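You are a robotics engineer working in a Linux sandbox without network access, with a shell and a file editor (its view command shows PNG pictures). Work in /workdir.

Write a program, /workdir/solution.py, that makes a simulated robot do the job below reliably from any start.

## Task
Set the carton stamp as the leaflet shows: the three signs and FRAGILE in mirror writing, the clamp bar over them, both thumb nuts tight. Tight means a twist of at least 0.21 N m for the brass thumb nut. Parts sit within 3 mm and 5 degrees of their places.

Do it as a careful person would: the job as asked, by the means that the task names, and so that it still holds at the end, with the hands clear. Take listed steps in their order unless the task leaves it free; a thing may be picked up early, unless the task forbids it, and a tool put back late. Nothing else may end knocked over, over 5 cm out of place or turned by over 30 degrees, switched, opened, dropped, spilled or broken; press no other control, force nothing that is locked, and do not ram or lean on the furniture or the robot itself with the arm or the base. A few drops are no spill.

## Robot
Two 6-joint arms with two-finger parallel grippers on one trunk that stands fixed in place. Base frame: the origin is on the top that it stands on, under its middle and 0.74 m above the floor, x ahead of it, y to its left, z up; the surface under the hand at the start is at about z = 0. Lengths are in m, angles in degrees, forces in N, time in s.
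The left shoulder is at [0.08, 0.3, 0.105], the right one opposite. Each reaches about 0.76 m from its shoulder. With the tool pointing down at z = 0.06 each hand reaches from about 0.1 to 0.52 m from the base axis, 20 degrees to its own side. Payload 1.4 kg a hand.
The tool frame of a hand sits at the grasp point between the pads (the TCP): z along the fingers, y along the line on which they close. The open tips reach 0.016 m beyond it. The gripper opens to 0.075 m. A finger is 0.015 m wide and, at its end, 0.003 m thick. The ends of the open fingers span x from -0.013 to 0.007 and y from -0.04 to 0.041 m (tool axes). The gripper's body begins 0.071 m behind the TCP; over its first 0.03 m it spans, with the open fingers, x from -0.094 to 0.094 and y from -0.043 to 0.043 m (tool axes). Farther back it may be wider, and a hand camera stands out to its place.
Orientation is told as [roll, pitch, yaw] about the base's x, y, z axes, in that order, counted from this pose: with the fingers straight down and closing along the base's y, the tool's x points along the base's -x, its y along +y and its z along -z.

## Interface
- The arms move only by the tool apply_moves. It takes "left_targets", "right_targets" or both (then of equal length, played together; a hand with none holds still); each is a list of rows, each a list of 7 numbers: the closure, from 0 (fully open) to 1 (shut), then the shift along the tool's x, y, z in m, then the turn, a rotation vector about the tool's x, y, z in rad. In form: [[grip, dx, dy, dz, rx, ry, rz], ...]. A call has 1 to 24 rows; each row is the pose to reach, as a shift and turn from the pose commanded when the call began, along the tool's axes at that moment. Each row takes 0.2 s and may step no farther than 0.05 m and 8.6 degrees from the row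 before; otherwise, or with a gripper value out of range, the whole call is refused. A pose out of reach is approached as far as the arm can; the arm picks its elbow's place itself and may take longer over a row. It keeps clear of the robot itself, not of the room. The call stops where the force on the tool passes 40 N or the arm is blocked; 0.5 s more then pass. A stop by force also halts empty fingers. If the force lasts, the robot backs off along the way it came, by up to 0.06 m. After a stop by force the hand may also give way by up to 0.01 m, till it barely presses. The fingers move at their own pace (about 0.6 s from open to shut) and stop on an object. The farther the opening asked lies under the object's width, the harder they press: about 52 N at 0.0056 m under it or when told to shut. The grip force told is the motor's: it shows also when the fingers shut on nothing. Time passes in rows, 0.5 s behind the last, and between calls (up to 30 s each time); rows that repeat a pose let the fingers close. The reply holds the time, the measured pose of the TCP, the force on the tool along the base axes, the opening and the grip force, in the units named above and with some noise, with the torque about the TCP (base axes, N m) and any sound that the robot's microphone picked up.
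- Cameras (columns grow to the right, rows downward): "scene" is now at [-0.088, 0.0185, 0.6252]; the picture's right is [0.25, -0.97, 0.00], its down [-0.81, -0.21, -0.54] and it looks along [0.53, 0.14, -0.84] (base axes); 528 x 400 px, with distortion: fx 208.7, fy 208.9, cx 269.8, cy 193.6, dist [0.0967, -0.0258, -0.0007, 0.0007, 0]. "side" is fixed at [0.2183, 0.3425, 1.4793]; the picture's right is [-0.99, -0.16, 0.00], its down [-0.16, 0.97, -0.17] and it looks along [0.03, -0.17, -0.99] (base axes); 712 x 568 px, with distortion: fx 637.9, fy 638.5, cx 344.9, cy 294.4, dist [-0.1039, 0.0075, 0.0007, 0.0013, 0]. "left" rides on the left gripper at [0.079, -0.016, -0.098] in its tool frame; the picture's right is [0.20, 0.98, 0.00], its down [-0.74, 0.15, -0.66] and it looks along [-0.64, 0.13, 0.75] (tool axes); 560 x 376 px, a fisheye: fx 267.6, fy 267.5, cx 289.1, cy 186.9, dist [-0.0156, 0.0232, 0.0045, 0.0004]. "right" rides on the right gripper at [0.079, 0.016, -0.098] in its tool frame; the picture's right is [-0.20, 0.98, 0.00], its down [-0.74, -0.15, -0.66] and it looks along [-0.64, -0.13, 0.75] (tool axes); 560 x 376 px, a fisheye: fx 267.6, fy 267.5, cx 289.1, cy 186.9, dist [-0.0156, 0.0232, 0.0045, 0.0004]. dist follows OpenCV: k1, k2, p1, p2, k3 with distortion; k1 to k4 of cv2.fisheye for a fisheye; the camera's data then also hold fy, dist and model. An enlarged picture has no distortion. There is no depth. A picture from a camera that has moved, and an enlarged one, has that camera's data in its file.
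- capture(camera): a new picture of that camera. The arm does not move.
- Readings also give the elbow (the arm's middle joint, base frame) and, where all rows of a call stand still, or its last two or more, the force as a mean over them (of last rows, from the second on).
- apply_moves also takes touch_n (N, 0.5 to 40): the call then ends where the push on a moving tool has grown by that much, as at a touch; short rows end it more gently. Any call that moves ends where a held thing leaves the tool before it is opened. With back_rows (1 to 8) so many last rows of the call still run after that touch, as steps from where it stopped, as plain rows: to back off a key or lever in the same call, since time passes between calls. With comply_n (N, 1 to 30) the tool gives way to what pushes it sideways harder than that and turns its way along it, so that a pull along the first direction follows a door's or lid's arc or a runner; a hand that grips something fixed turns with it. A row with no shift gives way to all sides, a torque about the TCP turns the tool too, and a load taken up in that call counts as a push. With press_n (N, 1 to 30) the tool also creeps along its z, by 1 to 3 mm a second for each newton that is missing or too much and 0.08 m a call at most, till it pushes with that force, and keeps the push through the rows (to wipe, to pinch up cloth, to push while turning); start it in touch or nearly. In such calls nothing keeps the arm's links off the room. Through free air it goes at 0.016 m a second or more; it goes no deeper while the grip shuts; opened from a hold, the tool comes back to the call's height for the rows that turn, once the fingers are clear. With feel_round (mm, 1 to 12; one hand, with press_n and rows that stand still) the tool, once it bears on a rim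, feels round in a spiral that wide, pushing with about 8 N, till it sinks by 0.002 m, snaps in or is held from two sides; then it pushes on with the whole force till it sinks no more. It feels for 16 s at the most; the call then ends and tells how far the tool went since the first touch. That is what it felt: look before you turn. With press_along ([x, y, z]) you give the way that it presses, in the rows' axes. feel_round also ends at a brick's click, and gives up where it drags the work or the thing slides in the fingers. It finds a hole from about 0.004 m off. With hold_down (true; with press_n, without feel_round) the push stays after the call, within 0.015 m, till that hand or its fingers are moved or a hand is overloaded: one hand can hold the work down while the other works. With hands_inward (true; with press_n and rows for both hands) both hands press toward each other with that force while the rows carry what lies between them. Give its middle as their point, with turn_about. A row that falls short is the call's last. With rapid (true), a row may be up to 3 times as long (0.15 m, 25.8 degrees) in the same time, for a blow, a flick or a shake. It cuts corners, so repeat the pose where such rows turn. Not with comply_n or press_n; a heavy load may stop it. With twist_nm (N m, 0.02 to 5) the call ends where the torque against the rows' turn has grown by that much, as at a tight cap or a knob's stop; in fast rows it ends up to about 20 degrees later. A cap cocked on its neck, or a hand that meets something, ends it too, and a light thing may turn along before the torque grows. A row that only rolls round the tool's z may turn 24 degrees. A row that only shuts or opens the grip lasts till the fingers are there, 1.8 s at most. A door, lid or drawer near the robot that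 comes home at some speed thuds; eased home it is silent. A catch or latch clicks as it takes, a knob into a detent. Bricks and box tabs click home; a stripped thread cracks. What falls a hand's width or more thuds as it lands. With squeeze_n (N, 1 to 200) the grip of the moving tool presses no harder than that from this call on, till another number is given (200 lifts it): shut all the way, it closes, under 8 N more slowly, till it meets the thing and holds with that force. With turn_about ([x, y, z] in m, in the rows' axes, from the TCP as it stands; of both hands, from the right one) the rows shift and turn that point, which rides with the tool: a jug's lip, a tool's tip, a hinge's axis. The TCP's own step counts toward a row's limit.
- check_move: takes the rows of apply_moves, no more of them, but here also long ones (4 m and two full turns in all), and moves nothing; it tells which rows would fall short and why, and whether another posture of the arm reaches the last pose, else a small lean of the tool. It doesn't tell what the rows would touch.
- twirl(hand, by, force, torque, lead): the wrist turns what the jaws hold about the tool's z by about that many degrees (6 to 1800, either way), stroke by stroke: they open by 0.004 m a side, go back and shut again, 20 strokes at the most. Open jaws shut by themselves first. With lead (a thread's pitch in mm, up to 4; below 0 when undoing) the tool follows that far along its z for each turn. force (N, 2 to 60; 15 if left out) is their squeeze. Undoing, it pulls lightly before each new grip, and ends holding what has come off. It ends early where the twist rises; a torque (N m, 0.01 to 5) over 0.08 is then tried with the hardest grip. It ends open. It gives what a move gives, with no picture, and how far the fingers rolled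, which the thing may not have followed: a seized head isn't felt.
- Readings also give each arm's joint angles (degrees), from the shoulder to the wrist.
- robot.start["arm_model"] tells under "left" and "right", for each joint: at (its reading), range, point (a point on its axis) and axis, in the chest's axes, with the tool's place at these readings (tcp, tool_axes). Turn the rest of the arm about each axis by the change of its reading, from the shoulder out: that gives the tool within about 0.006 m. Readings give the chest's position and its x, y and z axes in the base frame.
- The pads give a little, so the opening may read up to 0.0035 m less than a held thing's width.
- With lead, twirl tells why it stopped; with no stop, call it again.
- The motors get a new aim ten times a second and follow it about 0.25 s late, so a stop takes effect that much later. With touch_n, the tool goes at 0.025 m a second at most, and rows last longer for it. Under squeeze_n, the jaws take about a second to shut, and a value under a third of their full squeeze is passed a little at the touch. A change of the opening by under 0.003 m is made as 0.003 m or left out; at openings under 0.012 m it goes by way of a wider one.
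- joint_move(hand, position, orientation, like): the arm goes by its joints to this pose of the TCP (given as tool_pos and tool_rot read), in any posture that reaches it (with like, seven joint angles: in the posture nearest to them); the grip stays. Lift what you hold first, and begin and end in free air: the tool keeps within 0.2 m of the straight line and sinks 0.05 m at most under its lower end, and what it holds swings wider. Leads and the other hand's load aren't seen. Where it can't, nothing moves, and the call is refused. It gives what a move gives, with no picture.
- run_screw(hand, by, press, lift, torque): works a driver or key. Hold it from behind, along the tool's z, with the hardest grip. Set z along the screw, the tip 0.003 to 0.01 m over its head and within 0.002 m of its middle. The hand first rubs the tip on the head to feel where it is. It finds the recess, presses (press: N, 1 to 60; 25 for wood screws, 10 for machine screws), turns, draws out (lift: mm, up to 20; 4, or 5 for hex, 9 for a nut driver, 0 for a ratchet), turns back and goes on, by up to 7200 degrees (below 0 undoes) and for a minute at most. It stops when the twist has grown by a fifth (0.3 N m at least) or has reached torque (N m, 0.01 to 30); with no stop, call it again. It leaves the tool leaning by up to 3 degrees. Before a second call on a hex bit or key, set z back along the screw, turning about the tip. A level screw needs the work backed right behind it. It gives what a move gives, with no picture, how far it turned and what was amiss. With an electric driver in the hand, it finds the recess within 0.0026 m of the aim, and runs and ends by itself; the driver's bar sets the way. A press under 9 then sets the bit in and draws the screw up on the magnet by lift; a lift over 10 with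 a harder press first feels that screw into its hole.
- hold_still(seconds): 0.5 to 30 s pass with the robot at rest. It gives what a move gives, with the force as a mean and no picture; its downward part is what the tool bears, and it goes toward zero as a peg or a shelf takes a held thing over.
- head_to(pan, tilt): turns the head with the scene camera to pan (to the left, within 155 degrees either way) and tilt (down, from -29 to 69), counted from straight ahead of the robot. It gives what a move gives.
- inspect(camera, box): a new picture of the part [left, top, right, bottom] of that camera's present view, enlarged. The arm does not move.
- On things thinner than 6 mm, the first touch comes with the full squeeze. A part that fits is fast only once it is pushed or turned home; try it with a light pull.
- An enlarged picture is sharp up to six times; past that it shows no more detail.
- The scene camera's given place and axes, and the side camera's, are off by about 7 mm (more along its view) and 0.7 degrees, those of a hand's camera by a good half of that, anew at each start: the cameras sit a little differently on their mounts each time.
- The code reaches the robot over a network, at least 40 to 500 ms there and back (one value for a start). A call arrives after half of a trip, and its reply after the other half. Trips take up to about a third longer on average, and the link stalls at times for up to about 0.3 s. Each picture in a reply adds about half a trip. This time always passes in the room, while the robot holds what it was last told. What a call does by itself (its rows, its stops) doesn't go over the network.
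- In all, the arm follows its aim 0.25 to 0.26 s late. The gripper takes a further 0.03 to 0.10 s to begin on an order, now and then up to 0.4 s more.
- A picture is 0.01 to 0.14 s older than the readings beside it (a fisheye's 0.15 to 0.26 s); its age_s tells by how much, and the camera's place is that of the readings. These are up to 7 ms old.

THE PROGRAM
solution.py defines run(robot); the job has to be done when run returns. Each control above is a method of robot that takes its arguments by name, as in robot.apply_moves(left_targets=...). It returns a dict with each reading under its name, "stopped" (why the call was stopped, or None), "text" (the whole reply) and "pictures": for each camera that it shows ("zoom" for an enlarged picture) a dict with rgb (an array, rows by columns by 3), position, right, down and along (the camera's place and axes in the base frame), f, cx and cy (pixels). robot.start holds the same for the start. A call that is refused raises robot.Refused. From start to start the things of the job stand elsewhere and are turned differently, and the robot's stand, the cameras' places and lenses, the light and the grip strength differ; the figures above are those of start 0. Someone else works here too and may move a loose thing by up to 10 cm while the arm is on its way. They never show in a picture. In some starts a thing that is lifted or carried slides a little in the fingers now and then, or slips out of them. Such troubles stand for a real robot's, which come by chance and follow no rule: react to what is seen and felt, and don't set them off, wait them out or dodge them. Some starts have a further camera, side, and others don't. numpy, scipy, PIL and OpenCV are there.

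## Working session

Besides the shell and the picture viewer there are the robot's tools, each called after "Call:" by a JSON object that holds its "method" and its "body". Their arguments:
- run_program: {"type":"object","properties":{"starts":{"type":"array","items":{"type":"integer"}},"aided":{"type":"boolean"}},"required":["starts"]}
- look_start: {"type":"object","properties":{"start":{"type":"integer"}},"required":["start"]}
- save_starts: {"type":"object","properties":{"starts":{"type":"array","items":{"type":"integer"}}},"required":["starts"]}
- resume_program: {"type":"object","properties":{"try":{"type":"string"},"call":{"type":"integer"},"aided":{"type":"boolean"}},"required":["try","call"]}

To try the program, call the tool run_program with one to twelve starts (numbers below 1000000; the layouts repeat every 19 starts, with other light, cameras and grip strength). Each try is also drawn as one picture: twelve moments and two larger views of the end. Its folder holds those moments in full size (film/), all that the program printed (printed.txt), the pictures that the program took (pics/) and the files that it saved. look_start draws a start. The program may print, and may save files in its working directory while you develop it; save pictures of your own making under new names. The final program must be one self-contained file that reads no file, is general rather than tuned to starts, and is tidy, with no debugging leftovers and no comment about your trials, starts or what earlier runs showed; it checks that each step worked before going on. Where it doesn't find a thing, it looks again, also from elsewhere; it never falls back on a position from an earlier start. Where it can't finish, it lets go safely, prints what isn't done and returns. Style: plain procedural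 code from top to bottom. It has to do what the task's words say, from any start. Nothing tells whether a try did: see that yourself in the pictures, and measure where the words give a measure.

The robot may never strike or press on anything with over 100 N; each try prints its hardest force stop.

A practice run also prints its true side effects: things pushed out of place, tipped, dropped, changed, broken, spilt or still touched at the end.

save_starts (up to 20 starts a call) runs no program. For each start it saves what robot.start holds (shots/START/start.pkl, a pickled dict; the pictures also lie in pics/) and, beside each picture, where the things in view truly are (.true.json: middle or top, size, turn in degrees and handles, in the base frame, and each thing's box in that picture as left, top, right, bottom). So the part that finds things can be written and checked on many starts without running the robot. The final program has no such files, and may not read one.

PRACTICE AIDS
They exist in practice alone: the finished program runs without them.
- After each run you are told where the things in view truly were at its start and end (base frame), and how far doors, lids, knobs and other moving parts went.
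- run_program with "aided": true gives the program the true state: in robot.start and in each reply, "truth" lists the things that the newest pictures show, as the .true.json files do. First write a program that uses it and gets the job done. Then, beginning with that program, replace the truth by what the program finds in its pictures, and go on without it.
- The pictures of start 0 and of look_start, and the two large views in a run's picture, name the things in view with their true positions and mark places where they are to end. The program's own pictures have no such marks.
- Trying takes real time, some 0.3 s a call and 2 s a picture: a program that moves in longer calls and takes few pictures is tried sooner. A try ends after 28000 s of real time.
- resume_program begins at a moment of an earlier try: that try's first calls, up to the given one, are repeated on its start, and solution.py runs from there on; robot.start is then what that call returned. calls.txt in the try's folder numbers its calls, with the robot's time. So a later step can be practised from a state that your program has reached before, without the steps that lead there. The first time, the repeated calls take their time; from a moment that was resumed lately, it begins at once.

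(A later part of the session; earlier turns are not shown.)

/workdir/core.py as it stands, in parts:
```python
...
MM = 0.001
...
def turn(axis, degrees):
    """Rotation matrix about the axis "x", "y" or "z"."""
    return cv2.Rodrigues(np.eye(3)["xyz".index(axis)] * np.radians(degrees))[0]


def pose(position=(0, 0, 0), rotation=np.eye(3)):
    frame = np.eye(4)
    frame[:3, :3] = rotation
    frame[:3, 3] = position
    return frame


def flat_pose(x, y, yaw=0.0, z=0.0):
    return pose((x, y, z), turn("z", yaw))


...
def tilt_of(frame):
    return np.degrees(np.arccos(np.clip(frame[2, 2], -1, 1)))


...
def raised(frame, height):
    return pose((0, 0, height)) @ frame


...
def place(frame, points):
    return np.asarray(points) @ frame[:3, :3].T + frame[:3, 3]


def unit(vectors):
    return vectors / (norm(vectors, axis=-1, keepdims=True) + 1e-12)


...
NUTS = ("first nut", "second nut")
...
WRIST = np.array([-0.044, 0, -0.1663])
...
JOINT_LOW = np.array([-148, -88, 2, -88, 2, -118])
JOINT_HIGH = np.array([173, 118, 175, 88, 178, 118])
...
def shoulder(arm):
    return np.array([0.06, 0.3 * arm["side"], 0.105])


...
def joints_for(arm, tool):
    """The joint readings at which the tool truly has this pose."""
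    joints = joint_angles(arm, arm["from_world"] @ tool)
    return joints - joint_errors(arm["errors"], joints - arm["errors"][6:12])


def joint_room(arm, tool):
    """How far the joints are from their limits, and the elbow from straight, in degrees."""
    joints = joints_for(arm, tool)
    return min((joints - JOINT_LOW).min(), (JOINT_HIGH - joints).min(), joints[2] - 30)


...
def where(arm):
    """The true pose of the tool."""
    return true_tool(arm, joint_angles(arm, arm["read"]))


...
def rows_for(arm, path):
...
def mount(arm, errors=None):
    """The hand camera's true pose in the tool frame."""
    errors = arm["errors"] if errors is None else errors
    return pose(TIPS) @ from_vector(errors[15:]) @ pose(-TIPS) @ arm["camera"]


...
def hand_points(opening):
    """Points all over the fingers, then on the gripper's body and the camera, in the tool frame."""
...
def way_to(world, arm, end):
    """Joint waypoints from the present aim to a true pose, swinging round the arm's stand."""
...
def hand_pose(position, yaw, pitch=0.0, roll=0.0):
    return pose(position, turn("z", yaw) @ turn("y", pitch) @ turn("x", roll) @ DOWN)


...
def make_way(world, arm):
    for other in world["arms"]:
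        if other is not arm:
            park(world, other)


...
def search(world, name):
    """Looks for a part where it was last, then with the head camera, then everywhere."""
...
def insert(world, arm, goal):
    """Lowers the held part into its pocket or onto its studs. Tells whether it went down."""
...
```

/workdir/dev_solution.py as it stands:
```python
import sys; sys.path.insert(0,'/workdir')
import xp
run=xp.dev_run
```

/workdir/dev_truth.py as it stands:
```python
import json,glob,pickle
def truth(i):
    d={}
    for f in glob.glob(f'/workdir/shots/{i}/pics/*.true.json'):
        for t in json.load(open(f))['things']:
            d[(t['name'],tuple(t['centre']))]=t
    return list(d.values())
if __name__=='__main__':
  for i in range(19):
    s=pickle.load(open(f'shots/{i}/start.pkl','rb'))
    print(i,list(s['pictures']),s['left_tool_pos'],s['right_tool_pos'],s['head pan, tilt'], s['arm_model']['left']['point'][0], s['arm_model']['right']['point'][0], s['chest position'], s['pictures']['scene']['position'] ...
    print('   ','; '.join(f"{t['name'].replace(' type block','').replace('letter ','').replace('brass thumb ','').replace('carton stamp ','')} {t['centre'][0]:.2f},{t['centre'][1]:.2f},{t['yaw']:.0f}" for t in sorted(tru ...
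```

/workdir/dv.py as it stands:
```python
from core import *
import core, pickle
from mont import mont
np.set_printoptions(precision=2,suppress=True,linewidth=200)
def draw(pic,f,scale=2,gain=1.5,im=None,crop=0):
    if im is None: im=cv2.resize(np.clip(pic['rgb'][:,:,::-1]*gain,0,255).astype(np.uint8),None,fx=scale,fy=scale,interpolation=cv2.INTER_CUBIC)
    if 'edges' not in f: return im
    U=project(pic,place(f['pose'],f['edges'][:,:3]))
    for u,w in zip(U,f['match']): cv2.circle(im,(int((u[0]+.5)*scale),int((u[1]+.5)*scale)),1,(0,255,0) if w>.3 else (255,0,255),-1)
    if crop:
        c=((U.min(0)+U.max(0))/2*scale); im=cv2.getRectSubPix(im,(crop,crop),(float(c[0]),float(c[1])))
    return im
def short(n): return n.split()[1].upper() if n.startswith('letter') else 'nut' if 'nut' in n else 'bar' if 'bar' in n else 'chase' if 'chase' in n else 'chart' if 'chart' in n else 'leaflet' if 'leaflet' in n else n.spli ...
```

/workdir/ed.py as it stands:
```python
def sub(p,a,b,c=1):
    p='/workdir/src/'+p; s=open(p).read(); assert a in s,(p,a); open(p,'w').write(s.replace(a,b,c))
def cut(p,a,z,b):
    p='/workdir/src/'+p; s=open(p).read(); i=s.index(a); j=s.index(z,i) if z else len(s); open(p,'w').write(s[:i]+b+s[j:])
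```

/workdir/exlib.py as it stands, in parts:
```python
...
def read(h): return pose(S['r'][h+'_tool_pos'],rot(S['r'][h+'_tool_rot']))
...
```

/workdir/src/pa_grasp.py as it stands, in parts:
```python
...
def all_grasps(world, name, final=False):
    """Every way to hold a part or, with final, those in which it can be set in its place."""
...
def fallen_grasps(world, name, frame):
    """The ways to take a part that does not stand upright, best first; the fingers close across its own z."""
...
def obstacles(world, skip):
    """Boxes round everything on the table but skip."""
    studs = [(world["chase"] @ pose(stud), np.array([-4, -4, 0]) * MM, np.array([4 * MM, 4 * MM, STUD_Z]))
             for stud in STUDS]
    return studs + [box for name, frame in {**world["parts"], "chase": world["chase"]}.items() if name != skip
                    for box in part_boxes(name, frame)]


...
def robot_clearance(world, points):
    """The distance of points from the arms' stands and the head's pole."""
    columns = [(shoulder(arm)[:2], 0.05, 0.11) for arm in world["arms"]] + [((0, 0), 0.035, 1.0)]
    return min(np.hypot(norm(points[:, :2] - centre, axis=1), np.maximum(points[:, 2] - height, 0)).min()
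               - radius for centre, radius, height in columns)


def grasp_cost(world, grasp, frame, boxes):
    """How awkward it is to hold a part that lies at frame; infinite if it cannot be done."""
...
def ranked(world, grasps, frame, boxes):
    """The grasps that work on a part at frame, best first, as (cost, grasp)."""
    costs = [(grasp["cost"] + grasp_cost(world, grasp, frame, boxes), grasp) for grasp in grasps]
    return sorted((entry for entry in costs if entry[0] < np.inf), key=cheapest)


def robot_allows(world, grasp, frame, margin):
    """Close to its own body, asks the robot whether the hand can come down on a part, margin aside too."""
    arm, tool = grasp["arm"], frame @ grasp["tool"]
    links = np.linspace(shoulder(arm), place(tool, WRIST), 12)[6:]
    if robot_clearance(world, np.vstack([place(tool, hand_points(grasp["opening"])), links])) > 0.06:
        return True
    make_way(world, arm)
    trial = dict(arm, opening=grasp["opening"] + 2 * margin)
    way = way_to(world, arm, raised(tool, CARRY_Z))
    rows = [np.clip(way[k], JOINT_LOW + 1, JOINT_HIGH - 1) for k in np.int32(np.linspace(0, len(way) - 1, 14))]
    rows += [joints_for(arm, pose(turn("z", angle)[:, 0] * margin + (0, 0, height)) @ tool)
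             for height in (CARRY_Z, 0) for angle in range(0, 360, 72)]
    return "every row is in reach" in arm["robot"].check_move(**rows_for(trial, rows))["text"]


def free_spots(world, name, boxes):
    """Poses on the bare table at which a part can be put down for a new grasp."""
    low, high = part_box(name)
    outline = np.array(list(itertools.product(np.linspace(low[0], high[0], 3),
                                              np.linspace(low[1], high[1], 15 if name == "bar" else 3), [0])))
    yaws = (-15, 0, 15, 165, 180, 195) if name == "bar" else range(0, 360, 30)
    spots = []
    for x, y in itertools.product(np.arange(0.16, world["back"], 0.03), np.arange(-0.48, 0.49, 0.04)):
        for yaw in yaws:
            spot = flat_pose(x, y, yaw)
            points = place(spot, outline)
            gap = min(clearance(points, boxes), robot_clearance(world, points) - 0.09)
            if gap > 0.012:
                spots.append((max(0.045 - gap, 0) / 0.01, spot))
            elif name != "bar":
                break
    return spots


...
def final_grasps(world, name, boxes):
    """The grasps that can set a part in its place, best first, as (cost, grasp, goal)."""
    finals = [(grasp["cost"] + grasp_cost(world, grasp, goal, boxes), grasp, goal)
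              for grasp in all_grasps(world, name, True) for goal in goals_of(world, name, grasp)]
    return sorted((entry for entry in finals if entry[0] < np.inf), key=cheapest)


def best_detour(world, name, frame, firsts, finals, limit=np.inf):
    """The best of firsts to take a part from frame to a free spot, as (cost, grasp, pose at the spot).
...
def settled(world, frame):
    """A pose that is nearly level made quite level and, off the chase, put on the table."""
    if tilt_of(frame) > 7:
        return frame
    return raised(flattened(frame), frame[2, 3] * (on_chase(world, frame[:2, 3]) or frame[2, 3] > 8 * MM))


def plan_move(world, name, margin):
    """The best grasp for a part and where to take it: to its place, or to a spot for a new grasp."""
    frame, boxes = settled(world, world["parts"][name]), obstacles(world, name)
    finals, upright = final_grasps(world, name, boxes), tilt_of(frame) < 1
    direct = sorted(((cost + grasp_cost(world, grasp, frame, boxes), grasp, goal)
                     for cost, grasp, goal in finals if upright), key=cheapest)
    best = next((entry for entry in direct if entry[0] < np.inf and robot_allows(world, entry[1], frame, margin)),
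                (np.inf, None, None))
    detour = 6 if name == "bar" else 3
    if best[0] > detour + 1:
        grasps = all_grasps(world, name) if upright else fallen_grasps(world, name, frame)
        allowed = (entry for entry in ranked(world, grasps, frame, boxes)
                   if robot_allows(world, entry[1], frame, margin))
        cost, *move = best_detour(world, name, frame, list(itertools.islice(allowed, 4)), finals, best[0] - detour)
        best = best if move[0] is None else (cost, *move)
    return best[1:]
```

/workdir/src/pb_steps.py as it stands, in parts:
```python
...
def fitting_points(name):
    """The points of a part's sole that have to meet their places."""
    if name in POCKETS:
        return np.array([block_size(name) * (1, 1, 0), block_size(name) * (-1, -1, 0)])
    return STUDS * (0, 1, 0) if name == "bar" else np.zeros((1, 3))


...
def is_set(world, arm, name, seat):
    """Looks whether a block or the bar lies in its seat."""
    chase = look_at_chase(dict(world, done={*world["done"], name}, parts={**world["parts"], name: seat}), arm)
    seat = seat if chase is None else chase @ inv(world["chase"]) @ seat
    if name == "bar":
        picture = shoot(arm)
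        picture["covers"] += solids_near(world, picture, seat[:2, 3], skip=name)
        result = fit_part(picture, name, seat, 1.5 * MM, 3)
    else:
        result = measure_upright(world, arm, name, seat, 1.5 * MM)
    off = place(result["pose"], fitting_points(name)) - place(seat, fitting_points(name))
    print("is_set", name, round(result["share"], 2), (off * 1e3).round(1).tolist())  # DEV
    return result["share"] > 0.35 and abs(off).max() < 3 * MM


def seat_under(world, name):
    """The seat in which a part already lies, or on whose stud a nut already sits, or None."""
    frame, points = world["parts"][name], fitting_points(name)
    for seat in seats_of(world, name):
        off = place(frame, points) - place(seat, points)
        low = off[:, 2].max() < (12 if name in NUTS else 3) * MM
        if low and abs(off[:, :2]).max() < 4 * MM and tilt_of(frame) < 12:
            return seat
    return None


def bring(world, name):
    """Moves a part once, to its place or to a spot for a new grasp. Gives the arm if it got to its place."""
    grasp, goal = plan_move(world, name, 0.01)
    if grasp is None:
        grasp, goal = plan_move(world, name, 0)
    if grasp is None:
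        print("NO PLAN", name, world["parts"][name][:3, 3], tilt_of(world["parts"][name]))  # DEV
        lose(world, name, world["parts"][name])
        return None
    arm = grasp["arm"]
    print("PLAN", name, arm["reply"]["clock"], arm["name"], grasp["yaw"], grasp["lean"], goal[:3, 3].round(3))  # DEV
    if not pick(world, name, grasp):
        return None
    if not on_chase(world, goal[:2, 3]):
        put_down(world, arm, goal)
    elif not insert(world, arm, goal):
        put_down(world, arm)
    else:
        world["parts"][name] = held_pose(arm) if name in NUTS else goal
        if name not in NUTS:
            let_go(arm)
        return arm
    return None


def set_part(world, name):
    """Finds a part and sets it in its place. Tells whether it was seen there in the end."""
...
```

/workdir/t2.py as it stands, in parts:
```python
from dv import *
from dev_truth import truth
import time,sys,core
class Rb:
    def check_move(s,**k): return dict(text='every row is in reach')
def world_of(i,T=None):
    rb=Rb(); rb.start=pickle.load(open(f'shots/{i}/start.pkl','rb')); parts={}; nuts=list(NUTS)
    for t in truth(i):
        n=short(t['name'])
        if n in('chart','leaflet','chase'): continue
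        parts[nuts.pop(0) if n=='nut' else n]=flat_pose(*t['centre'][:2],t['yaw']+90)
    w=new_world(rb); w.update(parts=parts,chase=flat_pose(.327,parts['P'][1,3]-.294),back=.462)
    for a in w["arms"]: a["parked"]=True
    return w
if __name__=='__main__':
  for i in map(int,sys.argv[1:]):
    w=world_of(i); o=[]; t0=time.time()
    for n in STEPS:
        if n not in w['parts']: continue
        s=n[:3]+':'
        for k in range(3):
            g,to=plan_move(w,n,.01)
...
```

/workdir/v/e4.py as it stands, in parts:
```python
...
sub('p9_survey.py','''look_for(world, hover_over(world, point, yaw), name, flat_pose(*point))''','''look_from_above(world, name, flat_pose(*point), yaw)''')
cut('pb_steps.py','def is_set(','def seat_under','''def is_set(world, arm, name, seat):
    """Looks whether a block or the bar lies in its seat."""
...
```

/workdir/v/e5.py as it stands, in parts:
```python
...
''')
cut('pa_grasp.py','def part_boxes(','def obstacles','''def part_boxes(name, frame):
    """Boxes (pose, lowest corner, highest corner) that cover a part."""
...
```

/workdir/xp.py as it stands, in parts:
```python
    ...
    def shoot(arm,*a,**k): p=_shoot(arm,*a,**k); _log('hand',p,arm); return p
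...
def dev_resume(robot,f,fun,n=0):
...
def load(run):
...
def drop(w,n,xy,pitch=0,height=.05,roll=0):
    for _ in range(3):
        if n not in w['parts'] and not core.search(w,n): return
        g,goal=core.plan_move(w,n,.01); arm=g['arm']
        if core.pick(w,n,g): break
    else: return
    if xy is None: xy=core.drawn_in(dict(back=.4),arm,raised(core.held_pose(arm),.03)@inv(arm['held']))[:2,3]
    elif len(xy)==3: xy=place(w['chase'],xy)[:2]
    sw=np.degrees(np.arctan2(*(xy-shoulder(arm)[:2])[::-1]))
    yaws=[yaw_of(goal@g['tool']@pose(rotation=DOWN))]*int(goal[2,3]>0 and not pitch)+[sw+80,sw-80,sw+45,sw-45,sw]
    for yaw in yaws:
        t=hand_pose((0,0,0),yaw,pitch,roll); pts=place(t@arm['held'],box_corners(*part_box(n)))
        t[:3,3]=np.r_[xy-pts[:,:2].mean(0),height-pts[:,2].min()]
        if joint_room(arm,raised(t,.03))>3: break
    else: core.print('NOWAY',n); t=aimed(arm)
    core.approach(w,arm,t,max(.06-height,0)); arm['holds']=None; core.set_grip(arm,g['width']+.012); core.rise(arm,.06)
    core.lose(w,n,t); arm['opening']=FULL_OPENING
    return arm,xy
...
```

```bash
cd /workdir && cat > solution.py <<'E'
import sys; sys.path.insert(0,'/workdir')
from xp import *
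import re
def probe(w,arm,tools,opening):
    trial=dict(arm,opening=opening); way=core.way_to(w,arm,raised(tools[0],.06))
    rows=[np.clip(way[k],JOINT_LOW+1,JOINT_HIGH-1) for k in np.int32(np.linspace(0,len(way)-1,7))][1:]
    rows+=[joints_for(arm,t) for t in tools]
    t=arm['robot']._r.check_move(**rows_for(trial,rows))['text']; m=re.search(r'short: row ([\d, ]+)',t)
    bad=[int(x) for x in m[1].split(',')] if m else []
    return ''.join('#' if k+1 in bad else '.' for k in range(6,len(rows)))
def fun(w):
    for arm in w['arms'][::-1]:
        core.make_way(w,arm)
        for yaw in (0,90,-90):
            if joint_room(arm,hand_pose((.056,.14,.03),yaw))<0: continue
            for op in (.0,.032,.06):
                print(arm['name'],yaw,op,' '.join(f"z{z}:"+probe(w,arm,[hand_pose((.056,y,z/1e3),yaw) for y in .08+np.arange(18)*.006],op) for z in (30,45,60)))
    arm=w['arms'][1]
    for x in np.arange(.0,.17,.02): print('x',round(x,2),probe(w,arm,[hand_pose((x,y,.03),0) for y in .1+np.arange(18)*.008],.032))
def run(robot): dev_resume(robot,'/workdir/runs/033_start26/state_arrows.pkl',fun,114)
E
```

```text
(no output)
```

Call:
{"method": "resume_program", "body": {"try": "033_start26", "call": 114, "aided": true}}

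```text
start 26: the program ran to its end; ended at 204 s after 46 calls; force stops 0; side effects: none; picture: runs/034_start26/film.png
truly, at the start (base frame, m): letter f type block middle [0.056, 0.14, 0.014], turned -2.0 degrees; letter r type block middle [0.131, 0.231, 0.014], turned 81.0 degrees; letter a type block middle [0.245, 0.045, 0.014], turned -23.0 degrees; letter g type block middle [0.438, 0.093, 0.014], turned 19.0 degrees; letter i type block middle [0.497, 0.129, 0.014], turned 61.0 degrees; letter l type block middle [0.321, 0.177, 0.014], turned -172.0 degrees; letter e type block middle [0.384, 0.051, 0.014], turned 138.0 degrees; arrows type block middle [0.182, -0.228, 0.014], turned 17.0 degrees; umbrella type block middle [0.235, -0.379, 0.014], turned -145.0 degrees; glass type block middle [0.455, -0.361, 0.014], turned -136.0 degrees; clamp bar middle [0.473, -0.138, 0.009], turned 78.0 degrees; brass thumb nut middle [0.441, -0.515, 0.006], turned 99.0 degrees; brass thumb nut middle [0.366, -0.378, 0.006], turned -179.0 degrees; letter k type block middle [0.407, 0.21, 0.014], turned -90.0 degrees; iron type chase middle [0.327, -0.15, 0.015], turned -90.0 degrees; letter p type block middle [0.275, 0.144, 0.014], turned 0.0 degrees
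truly, at the end (base frame, m): letter f type block middle [0.056, 0.14, 0.014], turned -2.0 degrees; letter r type block middle [0.131, 0.231, 0.014], turned 81.0 degrees; letter a type block middle [0.245, 0.045, 0.014], turned -23.0 degrees; letter g type block middle [0.438, 0.093, 0.014], turned 19.0 degrees; letter i type block middle [0.497, 0.129, 0.014], turned 61.0 degrees; letter l type block middle [0.321, 0.177, 0.014], turned -172.0 degrees; letter e type block middle [0.384, 0.051, 0.014], turned 138.0 degrees; arrows type block middle [0.353, -0.208, 0.019], turned -90.0 degrees; umbrella type block middle [0.353, -0.15, 0.019], turned -90.0 degrees; glass type block middle [0.353, -0.092, 0.019], turned -90.0 degrees; clamp bar middle [0.473, -0.138, 0.009], turned 78.0 degrees; brass thumb nut middle [0.441, -0.515, 0.006], turned 99.0 degrees; brass thumb nut middle [0.366, -0.378, 0.006], turned -179.0 degrees; letter p type block middle [0.275, 0.144, 0.014], turned 0.0 degrees; iron type chase middle [0.327, -0.15, 0.015], turned -90.0 degrees; letter k type block middle [0.407, 0.21, 0.014], turned -90.0 degrees
right 0 0.0 z30:..........######## z45:...........####### z60:...........#######
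right 0 0.032 z30:..........######## z45:...........####### z60:...........#######
right 0 0.06 z30:..........######## z45:...........####### z60:...........#######
right 90 0.0 z30:..........####.... z45:..........###..... z60:..........##......
right 90 0.032 z30:..........####.... z45:..........###..... z60:..........##......
right 90 0.06 z30:..........####.... z45:..........###..... z60:..........##......
left 0 0.0 z30:..........######## z45:...........####### z60:...........#######
left 0 0.032 z30:..........######## z45:...........####### z60:...........#######
left 0 0.06 z30:..........######## z45:...........####### z60:...........#######
left -90 0.0 z30:################## z45:################## z60:##################
left -90 0.032 z30:################## z45:################## z60:##################
left -90 0.06 z30:################## z45:################## z60:##################
x 0.0 ........######....
x 0.02 ......#########...
x 0.04 .....##########...
x 0.06 .....##########...
x 0.08 .....#########....
x 0.1 ......########....
x 0.12 .........####.....
x 0.14 ..................
x 0.16 ..................
```

```bash
cd /workdir && python3 - <<'E'
s=open('solution.py').read()
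i=s.index('def fun'); j=s.index('def run')
s=s[:i]+'''def edge(w,arm,f,lo=.09,hi=.18):
    for step in (.005,):
        ys=lo+np.arange(18)*step; r=probe(w,arm,[f(y) for y in ys],.032)
    k=r.find('#')
    if k<=0: return 'x' if k==0 else 'free'
    ys=ys[k-1]+np.arange(6)*.001; r=probe(w,arm,[f(y) for y in ys],.032)
    return round(ys[r.find('#')]*1e3)
def fun(w):
    arm=w['arms'][1]; core.make_way(w,arm); arm['errors']=arm['errors']*0; arm['from_world']=np.eye(4)
    for yaw in (0,45,90,135):
        print('yaw',yaw,'z',[edge(w,arm,lambda y:hand_pose((.056,y,z/1e3),yaw)) for z in (20,30,40,55,70,85,100)],
          'tilt',[edge(w,arm,lambda y:pose((.056,y,.03),turn('x',a))@hand_pose((0,0,0),yaw)) for a in (-20,-10,10,20,30)])
'''+s[j:]
open('solution.py','w').write(s)
E
```

```text
(no output)
```

Call:
{"method": "resume_program", "body": {"try": "033_start26", "call": 114, "aided": true}}

```text
start 26: the program ran to its end; ended at 206 s after 88 calls; force stops 0; side effects: none; picture: runs/035_start26/film.png
truly, at the start (base frame, m): letter f type block middle [0.056, 0.14, 0.014], turned -2.0 degrees; letter r type block middle [0.131, 0.231, 0.014], turned 81.0 degrees; letter a type block middle [0.245, 0.045, 0.014], turned -23.0 degrees; letter g type block middle [0.438, 0.093, 0.014], turned 19.0 degrees; letter i type block middle [0.497, 0.129, 0.014], turned 61.0 degrees; letter l type block middle [0.321, 0.177, 0.014], turned -172.0 degrees; letter e type block middle [0.384, 0.051, 0.014], turned 138.0 degrees; arrows type block middle [0.182, -0.228, 0.014], turned 17.0 degrees; umbrella type block middle [0.235, -0.379, 0.014], turned -145.0 degrees; glass type block middle [0.455, -0.361, 0.014], turned -136.0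 degrees; clamp bar middle [0.473, -0.138, 0.009], turned 78.0 degrees; brass thumb nut middle [0.441, -0.515, 0.006], turned 99.0 degrees; brass thumb nut middle [0.366, -0.378, 0.006], turned -179.0 degrees; letter k type block middle [0.407, 0.21, 0.014], turned -90.0 degrees; iron type chase middle [0.327, -0.15, 0.015], turned -90.0 degrees; letter p type block middle [0.275, 0.144, 0.014], turned 0.0 degrees
truly, at the end (base frame, m): letter f type block middle [0.056, 0.14, 0.014], turned -2.0 degrees; letter r type block middle [0.131, 0.231, 0.014], turned 81.0 degrees; letter a type block middle [0.245, 0.045, 0.014], turned -23.0 degrees; letter g type block middle [0.438, 0.093, 0.014], turned 19.0 degrees; letter i type block middle [0.497, 0.129, 0.014], turned 61.0 degrees; letter l type block middle [0.321, 0.177, 0.014], turned -172.0 degrees; letter e type block middle [0.384, 0.051, 0.014], turned 138.0 degrees; arrows type block middle [0.353, -0.208, 0.019], turned -90.0 degrees; umbrella type block middle [0.353, -0.15, 0.019], turned -90.0 degrees; glass type block middle [0.353, -0.092, 0.019], turned -90.0 degrees; clamp bar middle [0.473, -0.138, 0.009], turned 78.0 degrees; brass thumb nut middle [0.441, -0.515, 0.006], turned 99.0 degrees; brass thumb nut middle [0.366, -0.378, 0.006], turned -179.0 degrees; iron type chase middle [0.327, -0.15, 0.015], turned -90.0 degrees; type setting chart middle [0.62, -0.347, 0.107], turned -90.0 degrees; letter p type block middle [0.275, 0.144, 0.014], turned 0.0 degrees
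yaw 0 z [145, 150, 154, 155, 160, 170, 160] tilt ['x', 140, 155, 155, 155]
yaw 45 z [120, 133, 140, 150, 150, 140, 125] tilt ['x', 110, 'x', 'x', 'x']
yaw 90 z [140, 140, 140, 140, 140, 130, 115] tilt ['x', 110, 163, 99, 100]
yaw 135 z [123, 132, 140, 150, 150, 140, 125] tilt ['x', 110, 143, 150, 'x']
```

```bash
cd /workdir && sed -n '/^\[48[89] /,/^\[530 /p' runs/033_start25/trace.txt | grep -v "chase\|glyph" | cut -c1-130 | head -32; echo; grep -B7 "LOST after" runs/033_start28/trace.txt | cut -c1-130; python3 - <<'E'
import re,glob,numpy as np
for f in sorted(glob.glob('/workdir/runs/033*/trace.txt')+glob.glob('/workdir/runs/024*/trace.txt')):
    o=[]
    for l in open(f):
        m=re.search(r'held (.+?) ([\d.]+) \[(.*)\]',l)
        if m:
            v=np.array(m[3].split(),float)
            if np.linalg.norm(v[:3])>2.8 or np.linalg.norm(v[3:])>4.5: o.append(f"{m[1][:6]}({np.linalg.norm(v[:3]):.0f}mm,{np.linalg.norm(v[3:]):.0f}d)")
    print(f[14:26],' '.join(o))
E
```

```text
[562 1172]   nut 0.73 [315.4 185.5  21.8] 0.7
[562 1172] MARK first nut 562
[562 1172] PLAN second nut 419.7 right 0 0.0 [ 0.32 -0.07  0.02]
[567 1184] look second nut 0.77 [-0.4  0.4  1.9] 0.1
[568 1189] grasp [0.4 0.9 0.2]
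[569 1190] width 0.0262
[570 1192] STOP apply_moves stopped in row 5 (right hand): the held thing left the tool; the commanded pose is now the measured on
[571 1193] LOST after lift 0.0 None
024_start10/ A(4mm,2d) A(4mm,1d) L(4mm,5d) E(3mm,2d) E(6mm,4d) E(3mm,2d)
024_start3/t L(3mm,1d) L(5mm,3d)
024_start5/t first (0mm,5d)
024_start6/t A(4mm,3d) A(4mm,3d) L(6mm,4d) L(6mm,3d) bar(1mm,6d)
024_start7/t first (4mm,6d) first (4mm,6d) first (4mm,7d) first (4mm,7d) first (5mm,8d) first (4mm,8d) first (4mm,2d) first (4mm,2d) first (3mm,2d) first (3mm,2d) first (7mm,2d) first (7mm,2d) first (3mm,1d) first (3mm,1d) first (3mm,2d) first (3mm,2d) first (3mm,2d) first (3mm,2d) first (5mm,2d) first (4mm,3d) first (4mm,3d) first (4mm,3d) first (4mm,2d)
024_start8/t A(2mm,5d) A(2mm,5d) I(3mm,5d) E(3mm,1d)
033_start20/ 
033_start21/ 
033_start22/ 
033_start23/ L(3mm,1d)
033_start24/ 
033_start25/ L(3mm,0d)
033_start26/ 
033_start27/ 
033_start28/ A(7mm,1d)
033_start29/ 
```

```bash
cd /workdir && awk -F'[][ ]' '$2>=492 && $2<=532' runs/033_start25/trace.txt | grep -v "chase\|glyph" | cut -c1-120 | head -30; python3 - <<'E'
import pickle
for run,a,b in(('033_start25',499,503),('033_start25',513,516),('033_start28',568,571)):
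    for c in pickle.load(open(f'/workdir/runs/{run}/calls.pkl','rb')):
        if a<=c['n']<=b and c['call']=='apply_moves':
            k=list(c['args'])[0]; h=k.split('_')[0]; r=c['reply']; print(c['n'],len(c['args'][k]),r[h+'_tool_pos'],r[h+'_grip_width'],r[h+'_grip_force'],r[h+'_force'],(r['stopped'] or '')[:20])
E
grep -h "^\[.*\] width" runs/033*/trace.txt | awk '{print $4}' | sort | uniq -c | awk '$2>0.024 && $2<0.03' | tr '\n' ';'
```

```text
[495 948] look second nut 0.73 [-1.   0.2  2.7] 0.3
[496 952] grasp [-0.   1.3 -2.7]
[498 956] grasp [0.1 0.7 0.3]
[499 958] width 0.0262
[501 959] held second nut 0.84 [ 0.1 -0.5 -0.4  0.6 -0.1  0.2]
[502 960] STOP apply_moves stopped in row 1 (left hand): the held thing left the tool; the commanded pose is now the mea
[502 960] LOST or tipped second nut 0.0 1
[504 962] SEARCH second nut
[508 968] look second nut 0.53 [0.3 0.6 1.1] 0.0
[508 968] PLAN second nut 967.5 left 0 0.0 [0.33 0.08 0.02]
[512 972]    fallen second nut 0.75 96 [192.  40.  11.] 179
[512 972] look second nut 0.75 [-0.7  0.  12.9] 179.5
[513 978] grasp [-0.7 -0.3 -0.1]
[514 979] width 0.0262
[515 980] STOP apply_moves stopped in row 5 (left hand): the held thing left the tool; the commanded pose is now the mea
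[516 982] LOST after lift 0.0 None
[518 984] SEARCH second nut
[522 990] look second nut 0.55 [0.3 0.6 1.3] 0.2
[522 990] PLAN second nut 989.5 left 180 0.0 [0.33 0.08 0.02]
[525 995] look second nut 0.84 [ 0.7 -0.1  2. ] 0.0
[526 999] grasp [-1.3  0.3 -0.5]
[527 1001] width 0.0262
[529 1002] held second nut 0.85 [-1.2  0.1  0.4 -0.2 -0.5  0.4]
[532 1012] held second nut 0.82 [ 0.5 -0.3  0.1  0.1  0.1  0. ]
499 2 [0.1868, 0.0444, 0.0209] 0.0262 59.9 [-0.5, 0.3, 1.9] 
500 5 [0.1854, 0.0476, 0.0635] 0.0269 0.6 [-0.6, 1.2, -2.6] 
502 17 [0.1872, 0.048, 0.0638] 0.0 46.2 [0.3, -2.4, -2.3] stopped in row 1 (le
503 2 [0.187, 0.0476, 0.0635] 0.0371 0.1 [-0.4, 0.9, -0.5] 
513 15 [0.1903, 0.0424, 0.0202] 0.0371 0.0 [0.6, 0.2, 1.0] 
514 2 [0.19, 0.043, 0.019] 0.0262 60.3 [0.4, 0.3, 2.6] 
515 5 [0.189, 0.0463, 0.0639] 0.0 45.1 [0.7, 0.5, -2.2] stopped in row 5 (le
516 3 [0.188, 0.048, 0.0652] 0.0 45.6 [-0.6, 1.7, -1.6] 
568 14 [0.3622, -0.1428, 0.02] 0.0371 0.1 [0.7, -0.8, 1.1] 
569 2 [0.3627, -0.1432, 0.0197] 0.0262 49.9 [0.7, 0.0, 2.8] 
570 5 [0.3582, -0.145, 0.0607] 0.0 38.3 [-1.8, -1.2, -2.9] stopped in row 5 (ri
571 3 [0.3564, -0.1456, 0.0638] 0.0 38.9 [0.1, -0.6, -1.8] 
      1 0.0258;      1 0.0259;      3 0.026;      2 0.0261;     14 0.0262;      5 0.0263;      1 0.0264;
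```

```bash
cd /workdir && cat > /tmp/e3.py <<'E'
import sys; sys.path.insert(0,'/workdir')
from ed import *
sub('pa_grasp.py','''    """The distance of points from the arms' stands and the head's pole."""
    columns = [(shoulder(arm)[:2], 0.05, 0.11) for arm in world["arms"]] + [((0, 0), 0.035, 1.0)]
''','''    """The distance of points from the arms' stands, the ends of their plates and the head's pole."""
    columns = [((0, 0), 0.035, 1.0)]
    for arm in world["arms"]:
        columns += [(shoulder(arm)[:2] + (0, y), radius, height)
                    for y, radius, height in ((0, 0.05, 0.11), (-0.085, 0.038, 0.01), (0.085, 0.038, 0.01))]
''')
cut('pa_grasp.py','def robot_allows','def free_spots','''def guard_cost(world, grasp, frame):
    """Close to its own body, asks the robot how much room the hand has round a part. Little room costs."""
    arm, tool = grasp["arm"], frame @ grasp["tool"]
    links = np.linspace(shoulder(arm), place(tool, WRIST), 12)[6:]
    if robot_clearance(world, np.vstack([place(tool, hand_points(grasp["opening"])), links])) > 0.07:
        return 0
    make_way(world, arm)
    way = way_to(world, arm, raised(tool, CARRY_Z))
    way = [np.clip(way[k], JOINT_LOW + 1, JOINT_HIGH - 1) for k in np.int32(np.linspace(0, len(way) - 1, 14))]
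    for room, cost in ((1 * MM, np.inf), (5 * MM, 9), (10 * MM, 4)):
        ring = [joints_for(arm, pose(turn("z", angle)[:, 0] * room + (0, 0, height)) @ tool)
                for height in (CARRY_Z, 0) for angle in range(0, 360, 72)]
        rows = rows_for(dict(arm, opening=grasp["opening"]), way + ring)
        if "every row is in reach" not in arm["robot"].check_move(**rows)["text"]:
            return cost
    return 0


def permitted(world, entries, frame, count):
    """The best count of sorted entries (cost, grasp, ...) once the guard's cost is added."""
    found = []
    for cost, grasp, *rest in entries:
        if cost >= (found[-1][0] if len(found) == count else np.inf):
            break
        cost += guard_cost(world, grasp, frame)
        if cost < np.inf:
            found = sorted(found + [(cost, grasp, *rest)], key=cheapest)[:count]
    return found


''')
cut('pa_grasp.py','def plan_move',None,'''def plan_move(world, name):
    """The best grasp for a part and where to take it: to its place, or to a spot for a new grasp."""
    frame, boxes = settled(world, world["parts"][name]), obstacles(world, name)
    finals, upright = final_grasps(world, name, boxes), tilt_of(frame) < 1
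    direct = sorted(((cost + grasp_cost(world, grasp, frame, boxes), grasp, goal)
                     for cost, grasp, goal in finals if upright), key=cheapest)
    best = min(permitted(world, direct, frame, 1), default=(np.inf, None, None))
    detour = 6 if name == "bar" else 3
    if best[0] > detour + 1:
        grasps = all_grasps(world, name) if upright else fallen_grasps(world, name, frame)
        firsts = permitted(world, ranked(world, grasps, frame, boxes), frame, 4)
        cost, *move = best_detour(world, name, frame, firsts, finals, best[0] - detour)
        best = best if move[0] is None else (cost, *move)
    return best[1:]
''')
sub('pb_steps.py','''    grasp, goal = plan_move(world, name, 0.01)
    if grasp is None:
        grasp, goal = plan_move(world, name, 0)
''','''    grasp, goal = plan_move(world, name)
''')
cut('pb_steps.py','''    off = place(result["pose"], fitting_points(name)) - place(seat, fitting_points(name))''','def seat_under','''    off = place(result["pose"], fitting_points(name)) - place(seat, fitting_points(name))
    sight = place(seat, fitting_points(name)) - (where(arm) @ mount(arm))[:3, 3]
    across = norm(np.cross(off, unit(sight)), axis=1).max()
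    print("is_set", name, round(result["share"], 2), round(across * 1e3, 1), (off * 1e3).round(1).tolist())  # DEV
    return result["share"] > 0.3 and across < 2.5 * MM and abs(off).max() < 5.5 * MM


''')
E
python3 /tmp/e3.py && ./build.sh && sed -i 's/plan_move(w,n,.01)/plan_move(w,n)/' xp.py t2.py t15.py && python3 - <<'E'
import re,glob,numpy as np
v=[]
for f in glob.glob('/workdir/runs/033*/trace.txt'):
    for l in open(f):
        m=re.search(r'is_set (\w+) ([\d.]+) (\[\[.*)',l)
        if m: o=np.array(eval(m[3])); v.append((m[1]=='bar',abs(o[:,:2]).max(),abs(o[:,2]).max()))
v=np.array(v)
for b in (0,1): print(np.percentile(v[v[:,0]==b,1:],[50,90,98,100],axis=0).T)
E
python3 t2.py 7 5 2 0 2>&1 | tail -5
cat > solution.py <<'E'
import sys; sys.path.insert(0,'/workdir')
from xp import *
def fun(w):
    for n in 'FR':
        core.print('SET',n,core.set_part(w,n)); w['done'].append(n)
def run(robot): dev_resume(robot,'/workdir/runs/033_start26/state_arrows.pkl',fun,114)
E
```

```text
[[0.7   1.2   2.052 3.   ]
 [0.4   1.1   2.978 3.9  ]]
[[1.    1.42  1.484 1.5  ]
 [0.6   0.88  1.456 1.6  ]]
7 gla:R90/10 umb:R0 arr:R0 F:R270 R:L90/12>R90 A:R90 G:L270/20 I:L270/20 L:L0>R90 E:L0>R90 bar:R180/20 fir:R240 sec:R0 6
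5 gla:R0/10 umb:R0 arr:R0 F:R270/29 R:R270/29 A:L90/20>R90 G:R90 I:R270/29 L:L180>R90 E:R90 bar:R180/10 fir:R90 sec:R60 5
2 gla:R0 umb:R0 arr:R0 F:R90 R:R90/20 A:R90 G:L90>R90 I:L90/20 L:R90 E:L270/20 bar:R0/10 fir:R90 sec:R90/29>R60 5
0 gla:R0/20 umb:R0/10 arr:R0/10 F:L270 R:L270/10 A:R90 G:L90>L270/10 I:L90/10 L:L270/10 E:L270/10 bar:L0/10 fir:R30 sec:R60>L0 5
```

Call:
{"method": "resume_program", "body": {"try": "033_start26", "call": 114, "aided": true}}

```text
start 26: the program ran to its end; ended at 363 s after 211 calls; force stops 0; side effects: none; picture: runs/036_start26/film.png
truly, at the start (base frame, m): letter f type block middle [0.056, 0.14, 0.014], turned -2.0 degrees; letter r type block middle [0.131, 0.231, 0.014], turned 81.0 degrees; letter a type block middle [0.245, 0.045, 0.014], turned -23.0 degrees; letter g type block middle [0.438, 0.093, 0.014], turned 19.0 degrees; letter i type block middle [0.497, 0.129, 0.014], turned 61.0 degrees; letter l type block middle [0.321, 0.177, 0.014], turned -172.0 degrees; letter e type block middle [0.384, 0.051, 0.014], turned 138.0 degrees; arrows type block middle [0.182, -0.228, 0.014], turned 17.0 degrees; umbrella type block middle [0.235, -0.379, 0.014], turned -145.0 degrees; glass type block middle [0.455, -0.361, 0.014], turned -136.0 degrees; clamp bar middle [0.473, -0.138, 0.009], turned 78.0 degrees; brass thumb nut middle [0.441, -0.515, 0.006], turned 99.0 degrees; brass thumb nut middle [0.366, -0.378, 0.006], turned -179.0 degrees; letter k type block middle [0.407, 0.21, 0.014], turned -90.0 degrees; iron type chase middle [0.327, -0.15, 0.015], turned -90.0 degrees; letter p type block middle [0.275, 0.144, 0.014], turned 0.0 degrees
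truly, at the end (base frame, m): letter f type block middle [0.294, -0.226, 0.019], turned -90.0 degrees; letter r type block middle [0.294, -0.201, 0.019], turned -90.0 degrees; letter a type block middle [0.245, 0.045, 0.014], turned -23.0 degrees; letter g type block middle [0.438, 0.093, 0.014], turned 19.0 degrees; letter i type block middle [0.497, 0.129, 0.014], turned 61.0 degrees; letter l type block middle [0.321, 0.177, 0.014], turned -172.0 degrees; letter e type block middle [0.384, 0.051, 0.014], turned 138.0 degrees; arrows type block middle [0.353, -0.208, 0.019], turned -90.0 degrees; umbrella type block middle [0.353, -0.15, 0.019], turned -90.0 degrees; glass type block middle [0.353, -0.092, 0.019], turned -90.0 degrees; clamp bar middle [0.473, -0.138, 0.009], turned 78.0 degrees; brass thumb nut middle [0.441, -0.515, 0.006], turned 99.0 degrees; brass thumb nut middle [0.366, -0.378, 0.006], turned -179.0 degrees; iron type chase middle [0.327, -0.15, 0.015], turned -90.0 degrees; type setting chart middle [0.62, -0.347, 0.107], turned -90.0 degrees; letter p type block middle [0.275, 0.144, 0.014], turned 0.0 degrees
[258] SET F True
[325] SET R True
```

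```bash
cd /workdir && grep -v "check\|chase\|glyph" runs/036_start26/trace.txt | grep "PLAN\|SHORT\|STOP\|grasp\|is_set\|sunk" | cut -c1-120
```

```text
[223 202] PLAN F 194.8 left 180 12.0 [ 0.19 -0.04  0.  ]
[228 224] grasp [-0.8 -0.2 -0.6]
[237 240] PLAN F 202.3 right 90 0.0 [ 0.28 -0.23  0.01]
[244 261] grasp [-0.3  0.7 -0.6]
[254 278]   sunk [[-0.9, 0.7, 0.3], [-0.8, 0.6, 0.5]] [0.9, 0.4, 7.0] None
[258 281] is_set F 0.52 1.0 [[-0.8, -1.1, 2.4], [-0.9, -0.9, 2.7]]
[289 288] PLAN R 248.9 left 180 24.0 [ 0.19 -0.04  0.  ]
[294 303] grasp [-1.3  0.  -0.7]
[304 323] PLAN R 287.9 right 90 0.0 [ 0.28 -0.21  0.01]
[311 343] grasp [-0.6  0.2 -1.2]
[321 360]   sunk [[-0.8, 0.3, 0.1], [-0.9, 0.4, 0.1]] [1.1, 0.7, 4.4] None
[325 363] is_set R 0.59 0.7 [[-0.4, -0.6, 1.9], [-0.6, -0.3, 1.6]]
```

```bash
cd /workdir && cat > t22.py <<'E'
from t2 import *
pts=[]
for i in range(19):
    w=world_of(i); pts+=[(n,*f[:2,3]) for n,f in w['parts'].items() if n!='bar']
w=world_of(0); w['parts']={}; w['chase']=flat_pose(.327,5)
ys=np.arange(-.72,.721,.03); xs=np.arange(.57,.01,-.03)
G={n:[g for g in all_grasps(w,n)] for n in ('F',)}
for x in xs:
    s=''
    for y in ys:
        k=sum(any(grasp_cost(w,g,flat_pose(x,y,yaw),[])<np.inf for g in G['F']) for yaw in (5,35,65))
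        here=any(abs(p[1]-x)<=.015 and abs(p[2]-y)<=.015 for p in pts)
        s+=('X12o' if here else '#12.')[k]
    print(f'{x:.2f}',s)
E
python3 t22.py 2>&1 | tail -20
```

```text
0.57 #####2.................2#2.................2#####
0.54 ####........o.....o.o........................####
0.51 ##..............o.o..oo..oo.o.oooo....o.......2##
0.48 #.........oooo..o..o.....o..o....o...........o.2#
0.45 2.....oo.o..o..oo..o...ooo.oo..oooo..o...........
0.42 ...............o...o....ooo.o..oo.ooo.o..oo.o....
0.39 ...................o......oo.o.oooo..............
0.36 ...........oooooo..o..........ooooooo.o.o.o......
0.33 .o......o.o..o.oo.o.o..o..o..oo..ooo.oo..........
0.30 .....o.o....ooo..........o...oo..o...o.oo........
0.27 ............o.o..........o...o.oo.ooo...o.o......
0.24 ...........o....o..o.....oo.oo.o..oo.............
0.21 .........oo.o.ooooo.o.oo.oo.ooo.o....o...........
0.18 ......o..o.o.oo.oo.ooo.oo..oooo..oo....o.........
0.15 ............o....o.o.o...oo.oo..o................
0.12 .........o....1.o...............o.1....o.o...o...
0.09 ..........2#######..o...o....o.#######...........
0.06 ..........########1.o........o1########..........
0.03 ...........#######.....1#1.....#######2..........
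```

```bash
cd /workdir && cat > t23.py <<'E'
# things that truly moved between pictures while no arm had held them
from xp import *
for run in sys.argv[1:]:
    L=pickle.load(open(f'runs/{run}/log.pkl','rb')); first={}; held=set(); out=[]
    for e in L:
        if e.get('arm') and e['arm']['holds']: held.add('nut' if e['arm']['holds'] in NUTS else e['arm']['holds'])
        for t in e['truth'] or []:
            n=short(t['name']); c=np.array(t['centre'])
            if n in held or n in('chart','leaflet'): continue
            o=first.setdefault(n,[])
            if all(norm(c-x)>.004 for x in o):
                if len(o)>=1+(n=='nut'): out.append((n,round(e['clock'] or 0),e['by'],(min((c-x for x in o),key=norm)*1e3).round().tolist()))
                o.append(c)
    print(run,out)
E
python3 t23.py $(ls runs | grep "^024\|^031\|^033") 2>&1 | tail -22 | cut -c1-260
```

```text
024_start10 [('arrows', 178, 'look_at_part', [-48.0, 44.0, 0.0])]
024_start3 []
024_start5 []
024_start6 [('R', 351, 'look_at_part', [15.0, 49.0, 0.0])]
024_start7 [('umbrella', 150, 'look_at_part', [-20.0, -10.0, 0.0])]
024_start8 [('glass', 103, 'look_at_part', [56.0, 35.0, 0.0]), ('glass', 106, 'sweep', [12.0, 8.0, 0.0])]
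031_start13 [('G', 496, 'look_for', [-32.0, 3.0, -3.0])]
031_start14 []
031_start16 [('glass', 147, 'look_for', [36.0, 69.0, 0.0])]
031_start17 []
033_start20 []
033_start21 [('glass', 120, 'look_for', [42.0, 50.0, 0.0])]
033_start22 []
033_start23 []
033_start24 []
033_start25 []
033_start26 []
033_start27 [('nut', 544, 'look_for', [-98.0, -16.0, 0.0])]
033_start28 []
033_start29 []
```

```bash
cd /workdir && cat > t24.py <<'E'
import pickle,sys
for run in sys.argv[1:]:
    o=[]
    for c in pickle.load(open(f'runs/{run}/calls.pkl','rb')):
        if c['call']!='apply_moves': continue
        k=list(c['args'])[0]; h=k.split('_')[0]; r=c['reply']
        if c['args'][k][-1][0]==1 and (r[h+'_grip_force']<25 or 'left the tool' in (r['stopped'] or '')): o.append((c['n'],round(r[h+'_grip_width']*1e3),round(r[h+'_grip_force'])))
    if o: print(run,o)
E
python3 t24.py $(ls runs | grep "^033\|^031") 2>&1 | tail -12 | cut -c1-250
cat > solution.py <<'E'
import sys; sys.path.insert(0,'/workdir')
from xp import *
def fun(w):
    for k,(xy,h) in enumerate((((.0,.0,0),.05),((.05,.03,0),.05),(None,.055))):
        xp_drop=drop(w,'bar',xy,0,h)
        core.print('DROPPED',k,[t['centre'] for t in (core.shoot(xp_drop[0]) and STATE['truth']) if 'bar' in t['name']])
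        core.print('SET',core.set_part(w,'bar'))
def run(robot): dev_resume(robot,'/workdir/runs/033_start20/state_E.pkl',fun,N)
E
N=$(grep "MARK E" runs/033_start20/trace.txt | awk '{print $NF}'); echo "N=$N" >> solution.py; echo $N
```

```text
033_start25 [(500, 27, 1), (502, 0, 46), (515, 0, 45)]
033_start28 [(570, 0, 38)]
326
```

Call:
{"method": "resume_program", "body": {"try": "033_start20", "call": 326, "aided": true}}

```text
start 20: the program ran to its end; ended at 963 s after 183 calls; force stops 0; side effects: none; picture: runs/037_start20/film.png
truly, at the start (base frame, m): letter f type block middle [0.471, 0.623, 0.014], turned 81.0 degrees; letter r type block middle [0.197, 0.236, 0.014], turned 105.0 degrees; letter a type block middle [0.256, 0.49, 0.014], turned -152.0 degrees; letter g type block middle [0.12, 0.635, 0.014], turned -117.0 degrees; letter i type block middle [0.353, 0.551, 0.014], turned -20.0 degrees; letter l type block middle [0.11, 0.525, 0.014], turned 135.0 degrees; letter e type block middle [0.428, 0.533, 0.014], turned -117.0 degrees; arrows type block middle [0.343, -0.114, 0.014], turned 42.0 degrees; umbrella type block middle [0.449, 0.039, 0.014], turned -6.0 degrees; glass type block middle [0.341, -0.027, 0.014], turned 138.0 degrees; clamp bar middle [0.459, 0.262, 0.009], turned -93.0 degrees; brass thumb nut middle [0.309, 0.037, 0.006], turned -167.0 degrees; brass thumb nut middle [0.192, 0.119, 0.006], turned 91.0 degrees; letter p type block middle [0.275, 0.544, 0.014], turned 0.0 degrees; letter k type block middle [0.407, 0.61, 0.014], turned -90.0 degrees; type setting chart middle [0.623, 0.024, 0.107], turned -78.0 degrees
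truly, at the end (base frame, m): letter f type block middle [0.294, 0.174, 0.019], turned -90.0 degrees; letter r type block middle [0.294, 0.199, 0.019], turned -90.0 degrees; letter a type block middle [0.294, 0.224, 0.019], turned -90.0 degrees; letter g type block middle [0.294, 0.25, 0.019], turned -90.0 degrees; letter i type block middle [0.294, 0.275, 0.019], turned 90.0 degrees; letter l type block middle [0.294, 0.301, 0.019], turned -90.0 degrees; letter e type block middle [0.294, 0.326, 0.019], turned -90.0 degrees; arrows type block middle [0.353, 0.192, 0.019], turned -90.0 degrees; umbrella type block middle [0.353, 0.25, 0.019], turned -90.0 degrees; glass type block middle [0.353, 0.308, 0.019], turned -90.0 degrees; clamp bar middle [0.321, 0.249, 0.023], turned 90.0 degrees; brass thumb nut middle [0.309, 0.037, 0.006], turned -167.0 degrees; brass thumb nut middle [0.192, 0.119, 0.006], turned 91.0 degrees; iron type chase middle [0.327, 0.25, 0.015], turned -90.0 degrees; letter p type block middle [0.275, 0.544, 0.014], turned 0.0 degrees; letter k type block middle [0.407, 0.61, 0.014], turned -90.0 degrees
[336] DROPPED 0 [[0.327, 0.249, 0.04]]
[375] SET True
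[385] DROPPED 1 [[0.407, 0.278, 0.009]]
[408] SET True
[449] DROPPED 2 [[0.317, 0.25, 0.04]]
[509] SET True
```

```bash
cd /workdir && cp dev_solution.py solution.py && python3 mkfinal.py && rm -rf v/src_037 && cp -r src v/src_037
```

```text
unused ['run']
2206 lines; long: []
prints ['print("The robot refused a call:", refusal)', 'print("Not done: " + ", ".join(not_done(world)) if not_done(world) else "The stamp is set.")'] False
```

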